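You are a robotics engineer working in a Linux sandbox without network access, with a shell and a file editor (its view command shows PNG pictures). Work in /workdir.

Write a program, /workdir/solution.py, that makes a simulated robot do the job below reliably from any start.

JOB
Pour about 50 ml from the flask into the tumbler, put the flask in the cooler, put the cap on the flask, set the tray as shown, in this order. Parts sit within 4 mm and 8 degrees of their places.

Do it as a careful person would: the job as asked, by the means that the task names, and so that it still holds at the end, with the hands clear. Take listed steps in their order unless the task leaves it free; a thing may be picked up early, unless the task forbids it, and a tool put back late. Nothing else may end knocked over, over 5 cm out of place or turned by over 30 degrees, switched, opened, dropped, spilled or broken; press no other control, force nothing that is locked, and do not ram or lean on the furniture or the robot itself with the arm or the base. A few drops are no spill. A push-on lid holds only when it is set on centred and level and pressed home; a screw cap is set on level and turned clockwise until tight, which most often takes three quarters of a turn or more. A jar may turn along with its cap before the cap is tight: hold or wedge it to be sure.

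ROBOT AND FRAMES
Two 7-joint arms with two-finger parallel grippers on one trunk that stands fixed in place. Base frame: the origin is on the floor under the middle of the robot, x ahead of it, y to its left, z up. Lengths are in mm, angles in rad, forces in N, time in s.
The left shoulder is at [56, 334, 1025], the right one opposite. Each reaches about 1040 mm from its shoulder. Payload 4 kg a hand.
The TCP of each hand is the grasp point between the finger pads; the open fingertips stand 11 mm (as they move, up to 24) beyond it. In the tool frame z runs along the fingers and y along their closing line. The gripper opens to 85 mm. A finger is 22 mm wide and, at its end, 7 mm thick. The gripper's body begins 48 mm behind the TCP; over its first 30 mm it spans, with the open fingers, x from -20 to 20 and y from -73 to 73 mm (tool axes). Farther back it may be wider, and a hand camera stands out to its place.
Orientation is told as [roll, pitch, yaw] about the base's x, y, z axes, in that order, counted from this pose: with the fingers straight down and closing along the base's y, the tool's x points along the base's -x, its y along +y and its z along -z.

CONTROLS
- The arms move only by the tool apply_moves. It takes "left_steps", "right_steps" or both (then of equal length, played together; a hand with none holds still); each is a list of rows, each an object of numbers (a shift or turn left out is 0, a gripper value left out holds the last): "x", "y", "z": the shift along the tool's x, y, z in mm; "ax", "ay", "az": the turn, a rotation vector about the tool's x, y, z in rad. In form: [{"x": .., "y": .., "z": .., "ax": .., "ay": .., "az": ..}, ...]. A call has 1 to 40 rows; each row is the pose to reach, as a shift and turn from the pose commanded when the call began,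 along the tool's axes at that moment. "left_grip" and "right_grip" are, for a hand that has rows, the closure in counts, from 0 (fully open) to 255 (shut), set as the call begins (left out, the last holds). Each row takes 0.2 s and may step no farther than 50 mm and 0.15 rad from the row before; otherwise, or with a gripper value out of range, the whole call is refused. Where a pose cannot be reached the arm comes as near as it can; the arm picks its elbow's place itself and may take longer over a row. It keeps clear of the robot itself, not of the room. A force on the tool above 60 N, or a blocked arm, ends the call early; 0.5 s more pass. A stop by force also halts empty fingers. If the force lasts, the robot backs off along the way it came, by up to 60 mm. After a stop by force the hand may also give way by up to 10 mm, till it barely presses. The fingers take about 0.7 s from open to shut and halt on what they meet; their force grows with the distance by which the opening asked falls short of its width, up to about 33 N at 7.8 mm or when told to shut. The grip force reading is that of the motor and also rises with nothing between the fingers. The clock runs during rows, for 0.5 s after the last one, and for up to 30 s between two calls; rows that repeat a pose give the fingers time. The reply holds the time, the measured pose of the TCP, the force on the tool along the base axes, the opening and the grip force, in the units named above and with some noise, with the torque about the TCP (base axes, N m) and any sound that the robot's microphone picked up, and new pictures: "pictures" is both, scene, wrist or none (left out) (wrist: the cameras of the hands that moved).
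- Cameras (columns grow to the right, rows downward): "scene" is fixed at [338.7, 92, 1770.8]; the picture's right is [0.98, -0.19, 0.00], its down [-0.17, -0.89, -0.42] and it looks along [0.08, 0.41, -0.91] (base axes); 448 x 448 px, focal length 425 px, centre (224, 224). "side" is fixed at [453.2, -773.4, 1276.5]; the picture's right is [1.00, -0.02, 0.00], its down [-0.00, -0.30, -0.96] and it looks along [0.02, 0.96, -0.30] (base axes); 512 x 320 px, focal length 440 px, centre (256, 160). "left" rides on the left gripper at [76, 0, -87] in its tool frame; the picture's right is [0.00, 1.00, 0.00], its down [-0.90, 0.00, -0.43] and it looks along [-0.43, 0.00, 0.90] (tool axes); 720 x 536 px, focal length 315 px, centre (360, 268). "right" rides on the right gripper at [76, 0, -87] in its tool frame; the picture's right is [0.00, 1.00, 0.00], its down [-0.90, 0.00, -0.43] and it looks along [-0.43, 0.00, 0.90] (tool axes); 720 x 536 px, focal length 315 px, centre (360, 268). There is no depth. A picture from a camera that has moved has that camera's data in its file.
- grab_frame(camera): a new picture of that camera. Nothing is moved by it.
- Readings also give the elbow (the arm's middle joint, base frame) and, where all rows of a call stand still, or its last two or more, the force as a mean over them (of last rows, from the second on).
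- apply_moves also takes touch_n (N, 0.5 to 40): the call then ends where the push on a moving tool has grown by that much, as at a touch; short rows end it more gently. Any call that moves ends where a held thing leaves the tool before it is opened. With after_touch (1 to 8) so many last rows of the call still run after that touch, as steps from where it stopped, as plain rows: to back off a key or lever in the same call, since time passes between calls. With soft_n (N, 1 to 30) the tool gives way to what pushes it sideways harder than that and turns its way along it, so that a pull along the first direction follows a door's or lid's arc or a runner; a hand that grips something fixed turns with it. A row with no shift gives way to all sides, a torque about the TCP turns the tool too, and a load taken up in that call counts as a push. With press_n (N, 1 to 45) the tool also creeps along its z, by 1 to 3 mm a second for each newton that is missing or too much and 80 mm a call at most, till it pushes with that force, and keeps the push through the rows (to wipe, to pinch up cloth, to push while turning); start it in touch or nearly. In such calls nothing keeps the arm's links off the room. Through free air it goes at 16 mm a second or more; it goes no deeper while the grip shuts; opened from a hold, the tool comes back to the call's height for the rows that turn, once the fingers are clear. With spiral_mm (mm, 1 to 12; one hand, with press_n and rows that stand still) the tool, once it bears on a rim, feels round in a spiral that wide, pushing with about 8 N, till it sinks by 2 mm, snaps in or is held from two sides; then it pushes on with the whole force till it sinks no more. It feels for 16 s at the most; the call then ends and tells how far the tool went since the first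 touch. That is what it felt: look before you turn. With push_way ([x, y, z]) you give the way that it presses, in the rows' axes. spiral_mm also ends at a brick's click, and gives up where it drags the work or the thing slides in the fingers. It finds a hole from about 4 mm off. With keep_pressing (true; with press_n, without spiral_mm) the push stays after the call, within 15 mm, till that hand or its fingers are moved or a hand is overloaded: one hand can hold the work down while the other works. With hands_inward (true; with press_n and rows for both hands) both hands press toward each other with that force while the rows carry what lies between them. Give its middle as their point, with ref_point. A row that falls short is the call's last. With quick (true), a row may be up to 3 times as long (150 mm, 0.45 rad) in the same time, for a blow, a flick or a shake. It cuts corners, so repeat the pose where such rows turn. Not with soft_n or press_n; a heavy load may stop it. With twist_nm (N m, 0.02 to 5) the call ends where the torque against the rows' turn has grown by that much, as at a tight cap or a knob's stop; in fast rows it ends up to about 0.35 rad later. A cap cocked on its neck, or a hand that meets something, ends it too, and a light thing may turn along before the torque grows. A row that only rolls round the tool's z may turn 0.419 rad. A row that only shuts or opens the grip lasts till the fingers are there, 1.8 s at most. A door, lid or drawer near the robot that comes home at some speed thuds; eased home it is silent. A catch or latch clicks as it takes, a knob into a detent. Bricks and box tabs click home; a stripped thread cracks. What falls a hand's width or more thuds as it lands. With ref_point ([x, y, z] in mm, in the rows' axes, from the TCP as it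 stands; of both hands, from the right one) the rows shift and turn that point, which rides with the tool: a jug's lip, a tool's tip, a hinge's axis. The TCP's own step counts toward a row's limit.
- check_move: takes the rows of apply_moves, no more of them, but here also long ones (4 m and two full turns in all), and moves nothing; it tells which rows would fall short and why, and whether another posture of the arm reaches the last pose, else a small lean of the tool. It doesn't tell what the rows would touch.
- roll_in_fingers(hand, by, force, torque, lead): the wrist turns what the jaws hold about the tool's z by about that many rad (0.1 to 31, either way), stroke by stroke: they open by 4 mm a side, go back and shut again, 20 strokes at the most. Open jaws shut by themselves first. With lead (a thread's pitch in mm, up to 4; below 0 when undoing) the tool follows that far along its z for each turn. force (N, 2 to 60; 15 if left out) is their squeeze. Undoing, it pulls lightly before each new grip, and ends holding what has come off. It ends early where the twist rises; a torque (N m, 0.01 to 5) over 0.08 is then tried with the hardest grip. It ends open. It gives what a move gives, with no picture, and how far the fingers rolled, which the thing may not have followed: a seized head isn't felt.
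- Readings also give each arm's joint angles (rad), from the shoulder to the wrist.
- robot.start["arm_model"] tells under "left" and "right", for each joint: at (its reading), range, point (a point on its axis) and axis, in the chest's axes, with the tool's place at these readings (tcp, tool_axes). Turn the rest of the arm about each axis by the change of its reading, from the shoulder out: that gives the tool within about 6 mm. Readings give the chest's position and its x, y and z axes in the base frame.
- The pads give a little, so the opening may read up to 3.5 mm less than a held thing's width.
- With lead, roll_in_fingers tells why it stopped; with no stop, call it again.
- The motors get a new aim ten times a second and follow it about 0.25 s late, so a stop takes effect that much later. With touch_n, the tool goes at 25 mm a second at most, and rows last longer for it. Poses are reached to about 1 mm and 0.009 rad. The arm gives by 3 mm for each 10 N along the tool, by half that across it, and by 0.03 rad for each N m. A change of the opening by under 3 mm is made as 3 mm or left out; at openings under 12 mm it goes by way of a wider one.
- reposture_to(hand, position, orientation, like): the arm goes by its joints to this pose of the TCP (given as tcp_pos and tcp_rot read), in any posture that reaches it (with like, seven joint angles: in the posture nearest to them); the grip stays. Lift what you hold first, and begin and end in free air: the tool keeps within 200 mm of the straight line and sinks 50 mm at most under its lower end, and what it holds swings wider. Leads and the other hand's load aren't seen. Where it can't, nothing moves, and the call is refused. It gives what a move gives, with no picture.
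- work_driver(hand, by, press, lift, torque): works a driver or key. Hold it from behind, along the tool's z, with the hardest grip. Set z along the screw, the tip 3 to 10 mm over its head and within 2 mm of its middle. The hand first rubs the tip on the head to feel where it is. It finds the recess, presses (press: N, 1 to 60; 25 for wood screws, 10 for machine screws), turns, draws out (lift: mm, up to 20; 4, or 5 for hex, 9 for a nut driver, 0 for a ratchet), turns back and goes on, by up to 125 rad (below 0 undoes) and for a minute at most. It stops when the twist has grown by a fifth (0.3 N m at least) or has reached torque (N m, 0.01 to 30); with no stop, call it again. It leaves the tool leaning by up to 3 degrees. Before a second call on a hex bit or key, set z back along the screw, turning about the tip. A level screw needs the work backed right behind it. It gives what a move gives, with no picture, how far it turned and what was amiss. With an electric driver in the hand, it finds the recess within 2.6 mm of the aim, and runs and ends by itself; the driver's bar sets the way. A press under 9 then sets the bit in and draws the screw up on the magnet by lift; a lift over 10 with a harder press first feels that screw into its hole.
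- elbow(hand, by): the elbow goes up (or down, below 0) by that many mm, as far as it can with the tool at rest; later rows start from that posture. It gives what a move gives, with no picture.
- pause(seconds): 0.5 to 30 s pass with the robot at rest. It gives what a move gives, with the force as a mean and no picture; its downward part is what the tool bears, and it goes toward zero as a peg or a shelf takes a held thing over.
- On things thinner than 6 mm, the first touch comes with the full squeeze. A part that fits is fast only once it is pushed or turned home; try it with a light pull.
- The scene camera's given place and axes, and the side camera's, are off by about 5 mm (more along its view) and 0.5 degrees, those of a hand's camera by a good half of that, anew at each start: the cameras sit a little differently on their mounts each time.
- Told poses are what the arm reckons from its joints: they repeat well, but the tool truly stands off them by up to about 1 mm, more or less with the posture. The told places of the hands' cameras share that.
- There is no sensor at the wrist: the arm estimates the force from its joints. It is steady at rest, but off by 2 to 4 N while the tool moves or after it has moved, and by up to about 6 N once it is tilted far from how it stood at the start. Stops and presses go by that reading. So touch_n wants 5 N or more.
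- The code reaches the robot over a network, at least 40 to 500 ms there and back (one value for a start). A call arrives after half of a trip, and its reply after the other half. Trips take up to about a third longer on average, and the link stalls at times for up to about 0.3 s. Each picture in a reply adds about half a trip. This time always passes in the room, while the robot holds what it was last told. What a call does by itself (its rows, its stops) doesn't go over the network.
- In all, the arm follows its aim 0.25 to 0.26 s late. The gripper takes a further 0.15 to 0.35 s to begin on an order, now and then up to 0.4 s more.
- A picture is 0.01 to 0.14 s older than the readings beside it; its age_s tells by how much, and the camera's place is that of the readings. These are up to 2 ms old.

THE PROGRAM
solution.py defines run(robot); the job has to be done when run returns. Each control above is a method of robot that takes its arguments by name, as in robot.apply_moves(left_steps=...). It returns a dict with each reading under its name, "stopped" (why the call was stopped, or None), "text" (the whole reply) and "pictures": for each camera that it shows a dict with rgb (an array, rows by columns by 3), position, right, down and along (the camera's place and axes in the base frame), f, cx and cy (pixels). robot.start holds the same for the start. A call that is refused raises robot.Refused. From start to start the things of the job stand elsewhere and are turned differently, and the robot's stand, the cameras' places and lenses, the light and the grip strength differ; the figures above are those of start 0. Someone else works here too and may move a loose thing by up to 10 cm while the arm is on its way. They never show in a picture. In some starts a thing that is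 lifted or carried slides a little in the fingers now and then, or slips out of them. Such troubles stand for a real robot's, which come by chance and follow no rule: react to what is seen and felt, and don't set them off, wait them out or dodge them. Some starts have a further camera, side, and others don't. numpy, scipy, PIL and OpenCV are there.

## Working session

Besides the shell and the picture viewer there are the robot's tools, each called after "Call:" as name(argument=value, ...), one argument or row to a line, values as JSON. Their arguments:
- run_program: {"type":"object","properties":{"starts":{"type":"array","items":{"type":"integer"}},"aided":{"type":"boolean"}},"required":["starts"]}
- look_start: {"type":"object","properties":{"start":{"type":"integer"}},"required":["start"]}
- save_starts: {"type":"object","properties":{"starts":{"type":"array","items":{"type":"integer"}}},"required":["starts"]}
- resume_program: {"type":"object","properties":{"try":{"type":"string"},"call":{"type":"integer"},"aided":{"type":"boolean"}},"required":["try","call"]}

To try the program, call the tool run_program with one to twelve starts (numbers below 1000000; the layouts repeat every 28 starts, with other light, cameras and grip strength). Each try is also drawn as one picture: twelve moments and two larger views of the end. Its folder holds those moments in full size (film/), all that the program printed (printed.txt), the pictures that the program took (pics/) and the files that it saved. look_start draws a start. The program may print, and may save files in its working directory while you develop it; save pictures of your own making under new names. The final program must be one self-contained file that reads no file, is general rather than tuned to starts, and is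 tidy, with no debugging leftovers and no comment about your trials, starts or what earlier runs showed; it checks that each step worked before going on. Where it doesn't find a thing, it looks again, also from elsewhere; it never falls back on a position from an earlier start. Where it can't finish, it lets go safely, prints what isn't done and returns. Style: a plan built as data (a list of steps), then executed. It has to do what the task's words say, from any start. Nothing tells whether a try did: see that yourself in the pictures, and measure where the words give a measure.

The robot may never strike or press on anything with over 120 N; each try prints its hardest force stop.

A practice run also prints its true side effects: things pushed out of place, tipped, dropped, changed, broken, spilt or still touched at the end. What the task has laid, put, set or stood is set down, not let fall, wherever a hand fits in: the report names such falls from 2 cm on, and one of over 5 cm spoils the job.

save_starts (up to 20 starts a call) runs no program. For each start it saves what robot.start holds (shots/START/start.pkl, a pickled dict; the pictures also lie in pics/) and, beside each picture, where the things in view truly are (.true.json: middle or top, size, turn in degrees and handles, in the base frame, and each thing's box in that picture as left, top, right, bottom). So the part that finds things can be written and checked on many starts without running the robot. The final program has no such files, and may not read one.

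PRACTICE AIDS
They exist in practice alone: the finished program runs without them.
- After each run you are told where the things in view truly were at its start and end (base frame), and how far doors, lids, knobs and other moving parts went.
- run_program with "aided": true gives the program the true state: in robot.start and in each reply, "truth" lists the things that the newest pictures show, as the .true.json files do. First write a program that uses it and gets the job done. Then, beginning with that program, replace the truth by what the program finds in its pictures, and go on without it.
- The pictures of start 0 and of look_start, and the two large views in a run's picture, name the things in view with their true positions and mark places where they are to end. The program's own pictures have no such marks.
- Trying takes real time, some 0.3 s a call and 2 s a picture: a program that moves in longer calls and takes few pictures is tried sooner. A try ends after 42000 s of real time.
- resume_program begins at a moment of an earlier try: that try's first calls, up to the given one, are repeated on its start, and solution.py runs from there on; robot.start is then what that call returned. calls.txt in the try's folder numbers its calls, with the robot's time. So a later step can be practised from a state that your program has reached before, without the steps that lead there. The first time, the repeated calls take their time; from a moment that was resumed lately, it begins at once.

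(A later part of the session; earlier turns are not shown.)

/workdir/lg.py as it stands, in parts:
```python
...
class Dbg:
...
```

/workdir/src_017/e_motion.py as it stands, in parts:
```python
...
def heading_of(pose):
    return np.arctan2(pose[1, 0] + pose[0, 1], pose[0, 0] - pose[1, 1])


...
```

Call:
run_program(
  starts=[3,5,14,30,35,37],
  aided=true,
)

```text
start 3: the program ran to its end; ended at 683 s after 414 calls; force stops 0; side effects: none; picture: runs/018_start3/film.png
truly, at the start (base frame, mm): flask middle [617.0, -476.0, 809.0], turned -7.0 degrees; tumbler middle [582.0, -298.0, 774.0], turned -170.0 degrees; cooler top [694.0, -131.0, 748.0], turned 99.0 degrees; bamboo drinks tray middle [647.0, -86.0, 760.0], turned -81.0 degrees; wooden saucer middle [588.0, 129.0, 748.0], turned -98.0 degrees; wooden saucer middle [674.0, 129.0, 748.0], turned 91.0 degrees; blue tea cup middle [876.0, 193.0, 774.0], turned 66.0 degrees; drink stirrer middle [642.0, 208.0, 799.0], turned -88.0 degrees; drink stirrer middle [690.0, 210.0, 799.0], turned -88.0 degrees; smoked plum pot middle [642.0, -385.0, 758.0], turned 129.0 degrees; toothpick pot middle [699.0, -286.0, 769.0], turned 66.0 degrees; wooden pot lid middle [821.0, -423.0, 755.0], turned 101.0 degrees; carrying handle middle [665.0, 249.0, 833.0], turned -88.0 degrees; drilled block middle [665.0, 231.0, 756.0], turned 2.0 degrees
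truly, at the end (base frame, mm): flask middle [617.0, -475.0, 809.0], turned -7.0 degrees; tumbler middle [687.0, -335.0, 765.0], turned -48.0 degrees; cooler top [694.0, -131.0, 748.0], turned 99.0 degrees; bamboo drinks tray middle [647.0, -86.0, 760.0], turned -81.0 degrees; wooden saucer middle [588.0, 129.0, 748.0], turned -98.0 degrees; wooden saucer middle [674.0, 129.0, 748.0], turned 91.0 degrees; blue tea cup middle [876.0, 193.0, 774.0], turned 66.0 degrees; drink stirrer middle [642.0, 208.0, 799.0], turned -88.0 degrees; drink stirrer middle [690.0, 210.0, 799.0], turned -88.0 degrees; smoked plum pot middle [642.0, -385.0, 758.0], turned 128.0 degrees; toothpick pot middle [711.0, -281.0, 769.0], turned 66.0 degrees; wooden pot lid middle [821.0, -423.0, 755.0], turned 101.0 degrees; carrying handle middle [665.0, 249.0, 833.0], turned -88.0 degrees; scrubbing brush middle [465.0, -620.0, 779.0], turned -90.0 degrees; folded blue t-shirt middle [485.0, 486.0, 770.0], turned -89.0 degrees; handle divider middle [610.0, -595.0, 809.0], turned -90.0 degrees
level 65.80178342155068 [ 1.6 -1.2 64.8] 0.49759288083044734
juice into the tumbler: the tumbler is not to be seen; trying again
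juice into the tumbler: the tumbler is not to be seen; trying again
juice into the tumbler: the tumbler is not to be seen; trying again
juice into the tumbler: the tumbler is not to be seen; trying again
Stopped: the tumbler is not to be seen. Not done: juice into the tumbler, flask in the cooler, cap on the flask, far saucer, near saucer, cup on the far saucer, tumbler on the near saucer, plum pot, lid on the pot, toothpick pot, far stirrer, near stirrer, handle.
finding t 38 | [flask 78] | [tumbler 26]

start 5: the program ran to its end; ended at 248 s after 108 calls; force stops 0; side effects: spilled 80 ml or g; something was spilt; picture: runs/018_start5/film.png
truly, at the start (base frame, mm): flask middle [456.0, -455.0, 809.0], turned 178.0 degrees; tumbler middle [506.0, -358.0, 774.0], turned 174.0 degrees; cooler top [610.0, -147.0, 748.0], turned 90.0 degrees; bamboo drinks tray middle [570.0, -95.0, 760.0], turned -90.0 degrees; wooden saucer middle [415.0, 32.0, 748.0], turned -75.0 degrees; wooden saucer middle [534.0, 112.0, 748.0], turned 112.0 degrees; blue tea cup middle [623.0, 111.0, 774.0], turned 163.0 degrees; drink stirrer middle [558.0, 234.0, 799.0], turned -85.0 degrees; drink stirrer middle [606.0, 238.0, 799.0], turned -85.0 degrees; smoked plum pot middle [591.0, -366.0, 758.0], turned 175.0 degrees; toothpick pot middle [445.0, -62.0, 769.0], turned -11.0 degrees; wooden pot lid middle [595.0, -469.0, 755.0], turned 29.0 degrees; carrying handle middle [579.0, 276.0, 833.0], turned -85.0 degrees; drilled block middle [580.0, 258.0, 756.0], turned 5.0 degrees; cap middle [432.0, -238.0, 748.0], turned 160.0 degrees
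truly, at the end (base frame, mm): flask middle [-1274.0, -839.0, 25.0], turned -74.0 degrees; tumbler middle [506.0, -358.0, 774.0], turned 174.0 degrees; cooler top [610.0, -147.0, 748.0], turned 90.0 degrees; bamboo drinks tray middle [570.0, -95.0, 760.0], turned -90.0 degrees; wooden saucer middle [415.0, 32.0, 748.0], turned -75.0 degrees; wooden saucer middle [534.0, 112.0, 748.0], turned 112.0 degrees; blue tea cup middle [623.0, 111.0, 774.0], turned 163.0 degrees; drink stirrer middle [558.0, 234.0, 799.0], turned -85.0 degrees; drink stirrer middle [606.0, 238.0, 799.0], turned -85.0 degrees; smoked plum pot middle [591.0, -366.0, 758.0], turned 175.0 degrees; toothpick pot middle [445.0, -62.0, 769.0], turned -11.0 degrees; wooden pot lid middle [595.0, -469.0, 755.0], turned 29.0 degrees; carrying handle middle [579.0, 276.0, 833.0], turned -85.0 degrees; handle divider middle [510.0, -595.0, 809.0], turned -90.0 degrees; scrubbing brush middle [365.0, -620.0, 779.0], turned -90.0 degrees; slotted stand middle [510.0, -595.0, 752.0], turned -90.0 degrees
level 65.47327563927274 [ 0.8  0.3 73.3] 0.5277249028981035
poured 0.0 of 151.9
juice into the tumbler: elbow was refused: 471.60008929351807 is not a number from -400 to 400; trying again
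juice into the tumbler: elbow was refused: 471.60008929351807 is not a number from -400 to 400; trying again
juice into the tumbler: elbow was refused: 471.60008929351807 is not a number from -400 to 400; trying again
juice into the tumbler: elbow was refused: 471.60008929351807 is not a number from -400 to 400; trying again
Stopped: elbow was refused: 471.60008929351807 is not a number from -400 to 400. Not done: juice into the tumbler, flask in the cooler, cap on the flask, far saucer, near saucer, cup on the far saucer, tumbler on the near saucer, plum pot, lid on the pot, toothpick pot, far stirrer, near stirrer, handle.
finding t 40 | [flask 23] | [tumbler 44]

start 14: the program ran to its end; ended at 705 s after 407 calls; force stops 0; side effects: dt glass broken; spilled 102 ml or g; something was spilt; picture: runs/018_start14/film.png
truly, at the start (base frame, mm): flask middle [485.0, -458.0, 809.0], turned -57.0 degrees; tumbler middle [500.0, -348.0, 774.0], turned 91.0 degrees; cooler top [616.0, -209.0, 748.0], turned 91.0 degrees; bamboo drinks tray middle [575.0, -158.0, 760.0], turned -89.0 degrees; wooden saucer middle [473.0, 45.0, 748.0], turned -39.0 degrees; wooden saucer middle [531.0, 273.0, 748.0], turned 69.0 degrees; blue tea cup middle [567.0, 39.0, 774.0], turned 5.0 degrees; drink stirrer middle [542.0, 145.0, 799.0], turned -87.0 degrees; drink stirrer middle [590.0, 147.0, 799.0], turned -87.0 degrees; smoked plum pot middle [751.0, -538.0, 758.0], turned 22.0 degrees; toothpick pot middle [718.0, -459.0, 769.0], turned 15.0 degrees; wooden pot lid middle [691.0, -359.0, 755.0], turned 106.0 degrees; carrying handle middle [564.0, 186.0, 833.0], turned -87.0 degrees; drilled block middle [565.0, 168.0, 756.0], turned 3.0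 degrees
truly, at the end (base frame, mm): flask middle [532.0, -197.0, 776.0], turned 138.0 degrees; tumbler middle [-8833.0, -431.0, -59980.0], turned -101.0 degrees; cooler top [616.0, -209.0, 748.0], turned 91.0 degrees; bamboo drinks tray middle [575.0, -158.0, 760.0], turned -89.0 degrees; wooden saucer middle [473.0, 45.0, 748.0], turned -39.0 degrees; wooden saucer middle [531.0, 273.0, 748.0], turned 69.0 degrees; blue tea cup middle [567.0, 39.0, 774.0], turned 5.0 degrees; drink stirrer middle [542.0, 145.0, 799.0], turned -87.0 degrees; drink stirrer middle [590.0, 147.0, 799.0], turned -87.0 degrees; smoked plum pot middle [751.0, -538.0, 758.0], turned 22.0 degrees; toothpick pot middle [718.0, -459.0, 769.0], turned 15.0 degrees; wooden pot lid middle [691.0, -359.0, 755.0], turned 106.0 degrees; carrying handle middle [564.0, 186.0, 833.0], turned -87.0 degrees; handle divider middle [510.0, -645.0, 809.0], turned -90.0 degrees; folded blue t-shirt middle [385.0, 436.0, 770.0], turned -89.0 degrees; scrubbing brush middle [365.0, -670.0, 779.0], turned -90.0 degrees
level 73.15980770534395 [ 2.1  0.6 70.9] 0.5040064569278768
juice into the tumbler: the tumbler is not to be seen; trying again
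juice into the tumbler: the tumbler is not to be seen; trying again
juice into the tumbler: the flask does not go into its seat; trying again
juice into the tumbler: the tumbler is not to be seen; trying again
Stopped: the hand did not arrive (stopped in row 11 (right hand): the held thing left the tool; the commanded pose is now the measured one). Not done: juice into the tumbler, flask in the cooler, cap on the flask, far saucer, near saucer, cup on the far saucer, tumbler on the near saucer, plum pot, lid on the pot, toothpick pot, far stirrer, near stirrer, handle.
finding t 39 | [flask 90] | [tumbler 54]

start 30: the program ran to its end; ended at 1351 s after 698 calls; force stops 0; side effects: none; picture: runs/018_start30/film.png
truly, at the start (base frame, mm): flask middle [644.0, 246.0, 809.0], turned 130.0 degrees; tumbler middle [757.0, 267.0, 774.0], turned -36.0 degrees; cooler top [486.0, 465.0, 748.0], turned 131.0 degrees; bamboo drinks tray middle [421.0, 479.0, 760.0], turned -49.0 degrees; wooden saucer middle [209.0, 592.0, 748.0], turned 175.0 degrees; wooden saucer middle [291.0, 653.0, 748.0], turned -75.0 degrees; blue tea cup middle [359.0, 712.0, 774.0], turned -43.0 degrees; drink stirrer middle [247.0, 795.0, 799.0], turned -61.0 degrees; drink stirrer middle [289.0, 818.0, 799.0], turned -61.0 degrees; smoked plum pot middle [557.0, 329.0, 758.0], turned -55.0 degrees; toothpick pot middle [626.0, 406.0, 769.0], turned -54.0 degrees; wooden pot lid middle [726.0, 406.0, 755.0], turned 19.0 degrees; carrying handle middle [248.0, 841.0, 833.0], turned -61.0 degrees; cap middle [547.0, 225.0, 748.0], turned 18.0 degrees; scrubbing brush middle [661.0, -4.0, 779.0], turned -45.0 degrees
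truly, at the end (base frame, mm): flask middle [486.0, 464.0, 817.0], turned 132.0 degrees; tumbler middle [326.0, 526.0, 794.0], turned -41.0 degrees; cooler top [486.0, 465.0, 748.0], turned 131.0 degrees; bamboo drinks tray middle [422.0, 479.0, 760.0], turned -49.0 degrees; wooden saucer middle [388.0, 580.0, 756.0], turned 111.0 degrees; wooden saucer middle [326.0, 526.0, 756.0], turned -139.0 degrees; blue tea cup middle [388.0, 580.0, 794.0], turned -43.0 degrees; drink stirrer middle [416.0, 521.0, 802.0], turned -95.0 degrees; drink stirrer middle [378.0, 493.0, 802.0], turned -79.0 degrees; smoked plum pot middle [457.0, 377.0, 766.0], turned -120.0 degrees; toothpick pot middle [533.0, 423.0, 777.0], turned 47.0 degrees; wooden pot lid middle [457.0, 377.0, 793.0], turned 30.0 degrees; carrying handle middle [422.0, 479.0, 836.0], turned -49.0 degrees; cap middle [486.0, 464.0, 881.0], turned 44.0 degrees; leaflet middle [601.0, 668.0, 873.0], turned -45.0 degrees
level 62.328194438291575 [ 1.3  0.1 59.1] 0.5665049462571403
poured 0.0 of 121.2
poured 42.6 of 78.7
poured 48.9 of 70.6
The tumbler holds about 49 ml.
pressed True 'snap' 0.0
far saucer: the tray was not seen where it had been; trying again
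far saucer: the saucer does not go into its seat; trying again
pressed True 'snap' -1.0
pressed True 'snap' 0.0
finding t 25 | [tumbler 72] | [tumbler 52] | juice int 84 | flask in  12 0.6 | [cap 36] | cap on th 49 0.0 | [saucer 29] | [tray 28] | far sauce 188 0.5 | [saucer 56] | near sauc 33 0.7 | [cup 26] | cup on th 33 0.1 | [tumbler 76] | tumbler o 33 0.5 | [pot 41] | plum pot 33 0.4 | [lid 48] | lid on th 51 0.0 | [picks 61] | toothpick 33 0.2 | [block 30] | far stirr 42 1.1 | [block 61] | near stir 36 3.4 | [block 67] | handle 44 0.0

start 35: the program ran to its end; ended at 1164 s after 662 calls; force stops 1, the hardest at 71 N; side effects: none; picture: runs/018_start35/film.png
truly, at the start (base frame, mm): flask middle [723.0, -352.0, 809.0], turned 142.0 degrees; tumbler middle [602.0, -445.0, 774.0], turned -164.0 degrees; cooler top [701.0, -87.0, 748.0], turned 90.0 degrees; bamboo drinks tray middle [661.0, -35.0, 760.0], turned -90.0 degrees; wooden saucer middle [559.0, 175.0, 748.0], turned -96.0 degrees; wooden saucer middle [672.0, 179.0, 748.0], turned -95.0 degrees; blue tea cup middle [803.0, 257.0, 774.0], turned -143.0 degrees; drink stirrer middle [621.0, 299.0, 799.0], turned -95.0 degrees; drink stirrer middle [669.0, 294.0, 799.0], turned -95.0 degrees; smoked plum pot middle [721.0, -443.0, 758.0], turned -80.0 degrees; toothpick pot middle [643.0, -346.0, 769.0], turned -101.0 degrees; wooden pot lid middle [685.0, -236.0, 755.0], turned -131.0 degrees; carrying handle middle [649.0, 336.0, 833.0], turned -95.0 degrees; handle divider middle [610.0, -545.0, 809.0], turned -90.0 degrees; cap middle [581.0, -257.0, 748.0], turned -12.0 degrees; scrubbing brush middle [465.0, -570.0, 779.0], turned -90.0 degrees
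truly, at the end (base frame, mm): flask middle [697.0, -89.0, 817.0], turned 179.0 degrees; tumbler middle [618.0, 62.0, 794.0], turned -123.0 degrees; cooler top [697.0, -90.0, 748.0], turned 89.0 degrees; bamboo drinks tray middle [658.0, -37.0, 760.0], turned -91.0 degrees; wooden saucer middle [701.0, 60.0, 756.0], turned -157.0 degrees; wooden saucer middle [619.0, 61.0, 756.0], turned -127.0 degrees; blue tea cup middle [701.0, 61.0, 794.0], turned -174.0 degrees; drink stirrer middle [634.0, 0.0, 802.0], turned 164.0 degrees; drink stirrer middle [685.0, -1.0, 802.0], turned 164.0 degrees; smoked plum pot middle [617.0, -136.0, 766.0], turned -6.0 degrees; toothpick pot middle [703.0, -154.0, 777.0], turned -42.0 degrees; wooden pot lid middle [617.0, -136.0, 793.0], turned -147.0 degrees; carrying handle middle [658.0, -37.0, 836.0], turned -91.0 degrees; scrubbing brush middle [465.0, -570.0, 779.0], turned -90.0 degrees; folded blue t-shirt middle [485.0, 536.0, 770.0], turned -89.0 degrees; handle divider middle [610.0, -545.0, 809.0], turned -90.0 degrees
level 72.35518665844074 [-0.8  0.6 73.5] 0.5293999482389248
poured 0.0 of 152.3
juice into the tumbler: there is no room to pour; trying again
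juice into the tumbler: there is no room to pour; trying again
juice into the tumbler: there is no clear way for the hand; trying again
juice into the tumbler: there is no room to pour; trying again
level 73.35821927696009 [-1.9 -1.5 52.9] 0.5836251026829145
poured 46.8 of 106.9
The tumbler holds about 47 ml.
pressed True 'snap' 0.0
far saucer: the tray was not seen where it had been; trying again
pressed True 'snap' -1.5
far stirrer: the hand did not arrive (stopped in row 14 (left hand): the force on the tool passed its limit at 71 N (the readings are from after the stop); the commanded pose is now the measured one); trying again
pressed True 'snap' 0.5
finding t 35 | [flask 65] | [tumbler 28] | juice int 118 | flask in  12 1.3 | [cap 22] | cap on th 49 0.0 | [saucer 43] | [tray 54] | far sauce 36 0.8 | [saucer 49] | near sauc 33 0.3 | [cup 61] | cup on th 38 1.1 | [tumbler 29] | tumbler o 36 0.6 | [pot 21] | plum pot 33 0.7 | [lid 72] | lid on th 39 0.0 | [picks 65] | toothpick 92 0.6 | [block 44] | far stirr 51 2.6 | [block 66] | near stir 41 1.2 | [block 35] | handle 44 0.0

start 37: the program ran to its end; ended at 1005 s after 536 calls; force stops 0; side effects: none; picture: runs/018_start37/film.png
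truly, at the start (base frame, mm): flask middle [360.0, -728.0, 809.0], turned 124.0 degrees; tumbler middle [290.0, -552.0, 774.0], turned -135.0 degrees; cooler top [512.0, -491.0, 748.0], turned 43.0 degrees; bamboo drinks tray middle [523.0, -427.0, 760.0], turned -137.0 degrees; wooden saucer middle [599.0, -214.0, 748.0], turned 96.0 degrees; wooden saucer middle [704.0, -318.0, 748.0], turned -110.0 degrees; blue tea cup middle [851.0, -178.0, 774.0], turned -46.0 degrees; drink stirrer middle [718.0, -219.0, 799.0], turned -137.0 degrees; drink stirrer middle [751.0, -254.0, 799.0], turned -137.0 degrees; smoked plum pot middle [375.0, -582.0, 758.0], turned 162.0 degrees; toothpick pot middle [376.0, -361.0, 769.0], turned 50.0 degrees; wooden pot lid middle [218.0, -671.0, 755.0], turned 83.0 degrees; carrying handle middle [764.0, -209.0, 833.0], turned -137.0 degrees; cap middle [345.0, -413.0, 748.0], turned -32.0 degrees; leaflet middle [706.0, -550.0, 873.0], turned -134.0 degrees; handle divider middle [117.0, -746.0, 809.0], turned -135.0 degrees
truly, at the end (base frame, mm): flask middle [512.0, -491.0, 817.0], turned 135.0 degrees; tumbler middle [567.0, -330.0, 794.0], turned -92.0 degrees; cooler top [512.0, -491.0, 748.0], turned 43.0 degrees; bamboo drinks tray middle [523.0, -427.0, 760.0], turned -137.0 degrees; wooden saucer middle [567.0, -330.0, 756.0], turned 79.0 degrees; wooden saucer middle [622.0, -389.0, 756.0], turned -111.0 degrees; blue tea cup middle [622.0, -389.0, 794.0], turned 13.0 degrees; drink stirrer middle [566.0, -418.0, 802.0], turned 133.0 degrees; drink stirrer middle [535.0, -386.0, 802.0], turned 134.0 degrees; smoked plum pot middle [423.0, -467.0, 766.0], turned -140.0 degrees; toothpick pot middle [471.0, -540.0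, 777.0], turned -12.0 degrees; wooden pot lid middle [423.0, -467.0, 793.0], turned 97.0 degrees; carrying handle middle [523.0, -427.0, 836.0], turned -137.0 degrees; cap middle [512.0, -491.0, 881.0], turned 27.0 degrees; leaflet middle [706.0, -550.0, 873.0], turned -134.0 degrees
level 73.62453154952766 [-2.   0.9 75.6] 0.4489767720752741
juice into the tumbler: there is no clear way for the hand; trying again
poured 0.0 of 156.7
poured 41.3 of 114.1
poured 45.9 of 102.9
poured 49.3 of 98.3
The tumbler holds about 49 ml.
pressed True 'snap' -0.2
far saucer: the tray was not seen where it had been; trying again
cup on the far saucer: no hand can get at the cup; trying again
pressed True 'snap' -1.7
pressed True 'snap' -0.3
finding t 24 | [flask 38] | [tumbler 30] | juice int 79 | flask in  12 1.5 | [cap 83] | cap on th 48 0.0 | [saucer 61] | [tray 56] | far sauce 45 0.4 | [saucer 22] | near sauc 33 0.4 | [cup 22] | cup on th 43 0.7 | [tumbler 31] | tumbler o 40 0.6 | [pot 91] | plum pot 33 0.4 | [lid 60] | lid on th 39 0.0 | toothpick 22 0.3 | [block 29] | far stirr 36 0.8 | [block 97] | near stir 37 2.5 | [block 91] | handle 43 0.0
```

```bash
cd /workdir; cat > sh.py <<'E'
from lg import *
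def show(r,a,b,names=()):
    D=Dbg(r); last={}
    for e in D.log[a:b]:
        by='/'.join([x for x in e['by'] if x not in('play','follow','call','view','<module>','<listcomp>','<genexpr>')][-2:])
        o=f"{e['n']} {e['arm'][0]} {by} "
        if e['control']=='check_move':
            if 'short' in e['tail'][0]: print(o,'SHORT')
            continue
        if e['control']=='grab_frame':
            i=[k for k,v in enumerate(D.views) if v['n']==e['n']]; o+=f'view{i}'
            F=[f for f in D.fits if f['views'] and i and f['views'][-1]==i[0] or f['views']==i]
            for f in F[:3]: o+=f" {f['kind']} {f['s']:.2f} {np.round(f['after'][:3,3]).astype(int).tolist()}"
            for t in e['truth'] or ():
                if t['name'] in names and (t['centre'],t['tilt'])!=last.get(t['name']): last[t['name']]=(t['centre'],t['tilt']); o+=f" T:{t['name'][:7]}{[int(x) for x in t['centre']]} t{t['tilt']}"
        else:
            st=e['extra'].get('stopped','')
            o+=f"{e['control'][:6] if e['control']!='apply_moves' else e['rows']} {np.round(e['pose'][:3,3]).astype(int).tolist()} h{np.degrees(heading_of(e['pose'])):.0f} w{e['open']:.0f} F{np.round(e['force']).astype(int).tolist()} q{np.round(e['q'],1).tolist()} {st[11:70]} {e['extra'].get('heard','')}"
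        print(o)
if __name__=='__main__': show(sys.argv[1],int(sys.argv[2]),int(sys.argv[3]),sys.argv[4:])
E
python3 sh.py 018_start5 72 108 flask tumbler
```

```text
72 r take/take view[16] flask 0.53 [455, -455, 740] T:flask[456, -455, 809] t0 T:tumbler[506, -358, 774] t0
73 r take/move 2 [455, -455, 914] h-91 w62 F[-2, 1, -1] q[0.5, 0.6, 0.4, 1.9, 0.7, 1.0, -2.2]  
74 r take/move 22 [455, -455, 819] h-91 w62 F[-2, 0, 1] q[0.5, 0.8, 0.4, 2.0, 0.7, 0.7, -2.4]  
75 r close_on/grip 1 [455, -455, 819] h-91 w48 F[-2, 0, 1] q[0.5, 0.8, 0.4, 2.0, 0.7, 0.7, -2.4]  
76 r rise/move 5 [455, -455, 837] h-91 w48 F[-3, -1, -4] q[0.5, 0.7, 0.4, 2.0, 0.7, 0.8, -2.4]  
77 r close_on/watch view[17] T:flask[455, -455, 827] t0
79 r go/travel 33 [378, -459, 908] h45 w48 F[-1, 0, -1] q[-1.6, 0.6, -1.1, 2.2, 3.1, -0.6, -1.7]  
80 r aim_flask/watch view[18] tumbler 0.13 [462, -373, 740] T:flask[376, -461, 898] t15
81 r travel/lift_elbow elbow [378, -459, 908] h45 w48 F[-3, -1, -2] q[-1.2, 0.3, -0.4, 2.2, 2.5, -0.8, -1.1]  
83 r go/travel 8 [257, -448, 866] h62 w48 F[-1, -1, -3] q[-1.5, 0.6, -0.4, 2.2, 2.7, -0.9, -0.5]  
84 r find/look view[19] tumbler 0.83 [506, -359, 740] T:flask[257, -448, 856] t0
86 r go/travel 38 [438, -155, 867] h-41 w48 F[-2, 0, -1] q[1.1, 0.6, 0.2, 2.1, -2.1, -0.8, 0.6]  
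87 r find/look view[20] T:flask[439, -155, 857] t0
89 r go/travel 7 [504, -157, 867] h-58 w48 F[-4, 1, -1] q[0.9, 0.8, 0.2, 1.7, -2.4, -1.0, 0.8]  
90 r find/look view[21] T:flask[504, -158, 857] t0
92 r go/travel 32 [419, -445, 908] h45 w48 F[-2, 0, -2] q[-1.3, 1.7, -2.3, 2.1, -1.8, -1.8, 3.1]  
93 r aim_flask/watch view[22] tumbler 0.73 [505, -359, 740] T:flask[417, -447, 898] t14
94 r pour/dip 19 [459, -405, 835] h45 w48 F[-1, 0, -1] q[-0.6, 1.3, -1.4, 1.6, -2.0, -1.9, 2.9]  
95 r pour/dip 29 [461, -402, 854] h45 w48 F[-1, 1, -2] q[-0.8, 1.2, -1.5, 1.8, -2.0, -1.6, 3.0]  
96 r pour/dip 15 [419, -445, 908] h45 w48 F[-2, 1, -1] q[-1.3, 1.8, -2.4, 2.1, -1.8, -1.8, 3.1]  
97 r withdraw/move 21 [418, -443, 851] h45 w48 F[0, 0, 0] q[-1.1, 2.0, -2.5, 2.2, -1.6, -2.0, 3.1]  
98 r release/grip 1 [419, -443, 851] h45 w58 F[0, 0, 0] q[-1.1, 2.0, -2.5, 2.2, -1.6, -2.0, 3.1]  
99 r release/move 7 [418, -443, 947] h45 w58 F[-1, -2, -2] q[-1.3, 1.7, -2.4, 2.1, -1.9, -1.8, 3.0]  thud, thud
```

```bash
cd /workdir; python3 sh.py 018_start3 62 135 flask tumbler
```

```text
62 r rest/go_home repost [542, -592, 1092] h-29 w62 F[0, 0, 0] q[-0.5, 0.2, 0.0, 1.6, 0.0, 0.8, -0.0]  
63 r rest/go_home repost [456, -545, 1126] h-29 w62 F[0, 0, -1] q[-0.5, 0.3, 0.0, 1.2, -0.0, 1.6, 0.0]  
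65 r go/travel 12 [654, -507, 967] h39 w84 F[0, -1, -1] q[-0.5, 0.7, -0.3, 1.1, -0.0, 1.2, 1.0]  
66 r find/look view[13] juice 0.07 [808, -348, 814] juice 0.23 [805, -344, 817] juice 0.08 [805, -348, 812] T:flask[617, -476, 809] t0 T:tumbler[582, -298, 774] t0
68 r go/travel 9 [643, -459, 967] h-13 w84 F[1, 0, -1] q[-0.2, 0.6, 0.0, 1.4, -0.0, 0.9, 0.0]  
69 r find/look view[14]
71 r go/travel 9 [672, -422, 967] h-64 w84 F[-1, 1, 0] q[0.1, 0.7, 0.3, 1.1, -0.0, 1.2, -1.0]  
72 r find/look view[15] juice 0.56 [606, -473, 775] juice 0.35 [612, -479, 778] juice 0.39 [610, -474, 780]
74 r go/travel 12 [618, -475, 913] h-7 w62 F[1, 3, -2] q[-0.1, 0.5, 0.3, 2.2, 0.6, -0.6, -0.5]  
75 r take/take view[16] flask 0.47 [618, -475, 740]
76 r take/move 2 [618, -476, 914] h-6 w62 F[1, 2, -2] q[-0.1, 0.5, 0.3, 2.2, 0.6, -0.6, -0.4]  
77 r take/move 22 [618, -476, 818] h-6 w62 F[-1, 1, -1] q[-0.1, 0.8, 0.3, 2.2, 0.4, -0.9, -0.3]  
78 r close_on/grip 1 [618, -476, 819] h-6 w48 F[0, 1, 0] q[-0.1, 0.8, 0.3, 2.2, 0.4, -0.9, -0.3]  
79 r rise/move 5 [618, -475, 836] h-6 w48 F[0, 3, -4] q[-0.1, 0.8, 0.3, 2.2, 0.4, -0.9, -0.3]  
80 r close_on/watch view[17] T:flask[617, -475, 826] t0
82 r go/travel 21 [545, -415, 907] h60 w48 F[0, 0, -5] q[-0.5, 0.6, 0.2, 1.8, 2.2, -1.1, -0.9]  
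83 r aim_flask/watch view[18] tumbler 0.07 [605, -308, 740] T:flask[543, -418, 898] t14
85 r go/travel 10 [379, -363, 841] h54 w48 F[0, 1, -5] q[-0.8, 0.7, 0.1, 2.4, 1.9, -1.0, -0.0]  
86 r find/look view[19] tumbler 0.29 [626, -284, 740] tumbler 0.35 [582, -297, 740] T:flask[379, -364, 832] t1
88 r go/travel 29 [472, -118, 841] h-15 w48 F[0, 3, -3] q[1.5, 0.8, 0.7, 2.3, -1.3, -0.4, 0.0]  
89 r find/look view[20] T:flask[471, -117, 832] t0 T:tumbler[666, -323, 765] t87
90 r travel/lift_elbow elbow [472, -117, 842] h-15 w48 F[1, 2, -2] q[1.2, 0.7, 0.3, 2.3, -1.4, -0.7, 0.1]  
92 r go/travel 12 [377, -269, 842] h-49 w48 F[0, 3, 0] q[1.2, 0.7, 0.3, 2.4, -2.0, -0.8, 0.2]  
93 r find/look view[21] T:flask[376, -268, 833] t0
95 r go/travel 37 [383, -427, 840] h42 w48 F[1, 0, -5] q[-1.3, 0.7, -0.2, 2.4, 1.9, -0.8, -0.1]  
96 r find/look view[22] T:flask[382, -428, 830] t0
98 r go/travel 30 [523, -204, 840] h-26 w48 F[-1, 4, -1] q[1.4, 1.0, 1.0, 2.2, -1.0, -0.2, -0.3]  
99 r find/look view[23] T:flask[522, -204, 831] t0
100 r travel/lift_elbow elbow [524, -205, 840] h-27 w48 F[0, 2, -2] q[1.0, 0.7, 0.3, 2.2, -1.4, -0.7, 0.2]  
102 r go/travel 11 [400, -335, 843] h-61 w48 F[-2, 4, -1] q[1.0, 0.7, 0.3, 2.3, -2.0, -0.8, 0.2]  
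103 r find/look view[24] tumbler 0.33 [661, -273, 740] tumbler 0.26 [531, -209, 740] tumbler 0.29 [635, -299, 740] T:flask[400, -334, 833] t0
105 r go/travel 16 [634, -305, 841] h11 w48 F[-1, 2, -4] q[0.0, 0.7, 0.1, 2.3, 0.3, -0.8, -0.2]  
106 r find/look view[25] T:flask[633, -306, 831] t0 T:tumbler[686, -334, 765] t87
108 r go/travel 20 [613, -483, 841] h-24 w48 F[0, 2, -2] q[0.1, 0.8, 0.3, 2.3, -0.1, -0.7, -0.3]  
109 r find/look view[26] tumbler 0.25 [681, -324, 740] tumbler 0.37 [655, -304, 740] tumbler 0.21 [611, -332, 740] T:flask[612, -482, 831] t0
111 r go/travel 20 [633, -305, 841] h10 w48 F[0, 2, -4] q[0.0, 0.7, 0.1, 2.3, 0.3, -0.8, -0.2]  
112 r find/look view[27] tumbler 0.25 [618, -490, 740] T:flask[632, -305, 831] t0
114 r go/travel 11 [545, -318, 842] h43 w48 F[0, 1, -4] q[-0.4, 0.7, 0.1, 2.2, 1.4, -0.9, -0.2]  
115 r find/look view[28] T:flask[545, -319, 832] t0
117 r go/travel 27 [383, 36, 841] h8 w48 F[1, 3, -4] q[1.5, 0.7, 0.2, 2.2, -1.3, -0.7, 0.2]  
118 r find/look view[29] T:flask[382, 35, 831] t0
120 r go/travel 6 [428, 88, 841] h-9 w48 F[1, 2, -3] q[1.4, 0.9, 0.2, 1.8, -1.9, -0.9, 0.7]  
121 r find/look view[30] tumbler 0.31 [675, -332, 740] T:flask[427, 88, 831] t0
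123 r go/travel 13 [391, 219, 841] h46 w48 F[-1, 0, -5] q[1.2, 0.8, 0.0, 2.0, -0.5, -0.6, 0.2]  
124 r find/look view[31] T:flask[390, 218, 831] t0
126 r go/travel 9 [418, 353, 841] h11 w48 F[0, 1, -4] q[1.4, 1.1, 0.1, 1.0, -2.1, -0.9, 1.3]  
127 r find/look view[32] T:flask[417, 353, 831] t0
129 r go/travel 14 [428, 114, 842] h-6 w48 F[0, 2, -2] q[1.5, 0.9, 0.3, 1.7, -2.0, -0.8, 0.8]  
130 r find/look view[33] T:flask[427, 113, 832] t0
132 r go/travel 14 [492, 72, 841] h-67 w48 F[-2, 3, 0] q[1.1, 1.4, 0.2, 0.5, -2.6, -1.9, 1.0]  
133 r find/look view[34] T:flask[491, 74, 831] t0
```

```bash
cd /workdir; python3 sh.py 018_start14 70 112 flask tumbler | cut -c1-190; echo; python3 sh.py 018_start35 66 112 flask tumbler | cut -c1-190
```

```text
70 r take/take view[16] flask 0.44 [485, -457, 740] T:flask[485, -458, 809] t0 T:tumbler[500, -348, 774] t0
71 r take/move 2 [485, -456, 914] h34 w63 F[0, -1, 0] q[-1.5, 0.8, -1.1, 2.1, -0.3, 0.3, 1.5]  
72 r take/move 22 [485, -457, 819] h34 w62 F[0, 0, -1] q[-1.4, 1.0, -1.0, 2.2, -0.1, 0.1, 1.6]  
73 r close_on/grip 1 [485, -458, 819] h34 w48 F[0, 0, 0] q[-1.4, 1.0, -1.0, 2.2, -0.1, 0.1, 1.6]  
74 r rise/move 5 [484, -458, 837] h34 w48 F[0, 0, -2] q[-1.4, 1.0, -1.0, 2.2, -0.2, 0.1, 1.5]  
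75 r close_on/watch view[17] T:flask[485, -457, 827] t0
76 r travel/lift_elbow elbow [484, -458, 837] h34 w48 F[0, 0, -1] q[-1.0, 0.7, -0.3, 2.2, -1.4, 0.6, 2.7]  
78 r go/travel 31 [463, -290, 908] h-60 w48 F[0, -2, -3] q[1.0, 0.5, 0.7, 2.0, -2.8, -0.7, 1.4]  
79 r aim_flask/watch view[18] tumbler 0.07 [523, -394, 740] T:flask[463, -288, 898] t14
81 r go/travel 25 [315, -463, 864] h61 w48 F[-1, 0, -1] q[-0.7, 0.7, 0.7, 2.2, -0.9, 1.3, 3.1]  
82 r find/look view[19] T:flask[316, -462, 855] t0
84 r go/travel 27 [442, -191, 866] h-25 w48 F[0, 0, -1] q[0.2, 0.8, -0.9, 2.3, -1.6, -1.3, 0.4]  crash
85 r find/look view[20] T:flask[443, -192, 856] t0 T:tumbler[-8833, -431, -59980] t55
86 r travel/lift_elbow elbow [442, -191, 866] h-25 w48 F[1, 0, -2] q[0.7, 0.6, -0.3, 2.3, -1.6, -0.9, 0.4]  
88 r go/travel 6 [505, -177, 866] h-42 w48 F[0, 0, -1] q[0.6, 0.7, -0.3, 2.0, -1.9, -1.0, 0.6]  
89 r find/look view[21] T:flask[506, -177, 856] t0
91 r go/travel 25 [301, -504, 866] h52 w48 F[0, 0, -2] q[-2.1, 1.3, -1.5, 2.1, 0.7, 1.0, 1.1]  
92 r find/look view[22] T:flask[301, -504, 853] t0
93 r travel/lift_elbow elbow [301, -503, 866] h52 w48 F[-1, -1, -2] q[-1.5, 0.6, -0.4, 2.1, -0.6, 0.9, 2.6]  
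95 r go/travel 23 [467, -254, 865] h-34 w48 F[-1, 0, -2] q[1.5, 0.8, 1.1, 2.4, -3.1, -0.1, 1.9]  
96 r find/look view[23] T:flask[466, -254, 853] t0
97 r travel/lift_elbow elbow [467, -254, 865] h-34 w48 F[0, -1, -1] q[1.0, 0.6, 0.4, 2.3, -1.6, -0.6, 0.4]  
99 r go/travel 6 [532, -248, 866] h-51 w48 F[0, 0, -1] q[0.8, 0.7, 0.3, 2.0, -2.2, -0.8, 0.8]  
100 r find/look view[24] T:flask[532, -248, 853] t0
102 r go/travel 19 [518, -458, 865] h40 w48 F[-2, 1, -2] q[-1.5, 1.1, -1.3, 2.0, 0.8, 0.5, 0.7]  
103 r find/look view[25] T:flask[517, -459, 852] t1
104 r travel/lift_elbow elbow [518, -458, 865] h40 w48 F[-1, 1, -1] q[-1.0, 0.7, -0.3, 2.0, -1.1, 0.7, 2.4]  
106 r go/travel 15 [610, -290, 865] h-12 w48 F[0, 0, -3] q[0.7, 0.7, 0.7, 2.2, -3.1, 0.3, 2.5]  
107 r find/look view[26] T:flask[608, -290, 848] t0
109 r go/travel 12 [532, -390, 866] h-63 w48 F[1, -1, -2] q[1.0, 0.9, 1.0, 2.0, -2.9, -0.4, 1.6]  
110 r find/look view[27] T:flask[531, -389, 849] t0
111 r travel/lift_elbow elbow [532, -390, 866] h-63 w48 F[0, -1, -2] q[0.6, 0.7, 0.4, 2.0, -2.1, -0.6, 0.8]  

66 r take/move 22 [723, -352, 818] h-36 w62 F[-5, 1, 1] q[0.8, 1.1, 0.9, 1.8, 0.1, -0.0, -1.2]  
67 r close_on/grip 1 [723, -352, 818] h-36 w48 F[-5, 2, 1] q[0.8, 1.1, 0.9, 1.8, 0.1, -0.0, -1.2]  
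68 r rise/move 5 [723, -353, 836] h-36 w48 F[-3, 2, -2] q[0.8, 1.1, 0.9, 1.8, 0.1, 0.0, -1.2]  
69 r close_on/watch view[17] T:flask[723, -352, 827] t0 T:tumbler[602, -445, 774] t0
70 r travel/lift_elbow elbow [717, -356, 830] h-36 w48 F[-3, 6, 0] q[0.5, 0.9, 0.4, 1.8, 1.6, 0.4, -2.5]  
72 r go/travel 17 [579, -298, 908] h-75 w48 F[-2, 3, 0] q[0.5, 0.7, 0.1, 1.6, 0.6, 1.1, -2.1]  
73 r aim_flask/watch view[18] tumbler 0.13 [608, -417, 740] T:flask[578, -295, 899] t16
75 r go/travel 29 [381, -427, 848] h43 w48 F[-6, 2, -4] q[-1.7, 1.0, -1.0, 2.3, 2.8, -0.3, -1.1]  
76 r find/look view[19] T:flask[381, -428, 833] t1
77 r travel/lift_elbow elbow [380, -427, 848] h43 w48 F[-5, 2, -4] q[-1.2, 0.7, -0.2, 2.3, 2.0, -0.8, -0.2]  
79 r go/travel 27 [517, -207, 848] h-26 w48 F[-4, 4, -3] q[1.4, 0.9, 1.0, 2.3, -0.8, -0.2, -0.4]  
80 r find/look view[20] tumbler 0.77 [601, -444, 740] T:flask[516, -207, 833] t1
81 r travel/lift_elbow elbow [517, -207, 848] h-26 w48 F[-5, 4, -1] q[1.0, 0.7, 0.4, 2.3, -1.4, -0.6, 0.2]  
83 r go/travel 10 [394, -340, 848] h-60 w48 F[-2, 2, -1] q[1.0, 0.7, 0.4, 2.4, -2.0, -0.7, 0.2]  
84 r find/look view[21] T:flask[393, -338, 828] t0
85 r travel/can_follow  SHORT
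86 r travel/can_follow  SHORT
87 r travel/can_follow  SHORT
88 r travel/can_follow  SHORT
90 r go/travel 38 [456, -426, 981] h135 w48 F[-3, -2, -2] q[-0.7, 0.9, -0.7, 1.1, -3.1, -1.9, -0.7]  
91 r go/travel 29 [483, -477, 906] h15 w48 F[-4, 3, -3] q[-1.4, 0.6, -1.1, 2.2, -2.8, -0.2, -2.7]  
92 r aim_flask/watch view[22] tumbler 0.73 [600, -444, 740] T:flask[477, -478, 888] t14
93 r pour/dip 19 [547, -460, 832] h15 w48 F[-1, 1, -2] q[-0.4, 1.0, -0.5, 1.2, -2.6, -1.4, -3.0]  
94 r pour/dip 29 [549, -458, 854] h15 w48 F[-3, 0, -2] q[-0.5, 0.8, -0.6, 1.4, -2.6, -1.2, -3.0]  
95 r pour/dip 15 [486, -476, 918] h15 w48 F[-4, 2, -2] q[-1.4, 0.6, -1.1, 2.2, -2.8, -0.2, -2.6]  
96 r travel/lift_elbow elbow [487, -476, 918] h15 w48 F[-4, 2, -2] q[-1.4, 0.6, -1.1, 2.2, -2.8, -0.2, -2.6]  
97 r travel/can_follow  SHORT
98 r travel/can_follow  SHORT
99 r travel/can_follow  SHORT
100 r travel/can_follow  SHORT
101 r travel/can_follow  SHORT
102 r travel/can_follow  SHORT
103 r travel/can_follow  SHORT
104 r travel/can_follow  SHORT
105 r travel/lift_elbow elbow [487, -476, 918] h15 w48 F[-4, 2, -2] q[-1.4, 0.6, -1.1, 2.2, -2.8, -0.2, -2.6]  
107 r go/travel 22 [724, -352, 856] h54 w48 F[-3, 1, -4] q[-0.9, 1.3, -1.2, 1.4, -2.6, -0.7, -2.1]  
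108 r seat/watch view[23] T:flask[723, -353, 837] t1
109 r seat/move 2 [724, -352, 856] h54 w48 F[-4, 1, -4] q[-0.9, 1.3, -1.2, 1.4, -2.6, -0.6, -2.1]  
110 r seat/move 8 [725, -352, 839] h54 w48 F[-4, 1, -3] q[-0.9, 1.3, -1.2, 1.4, -2.6, -0.6, -2.1]  
111 r seat/watch view[24] T:flask[724, -353, 820] t1
```

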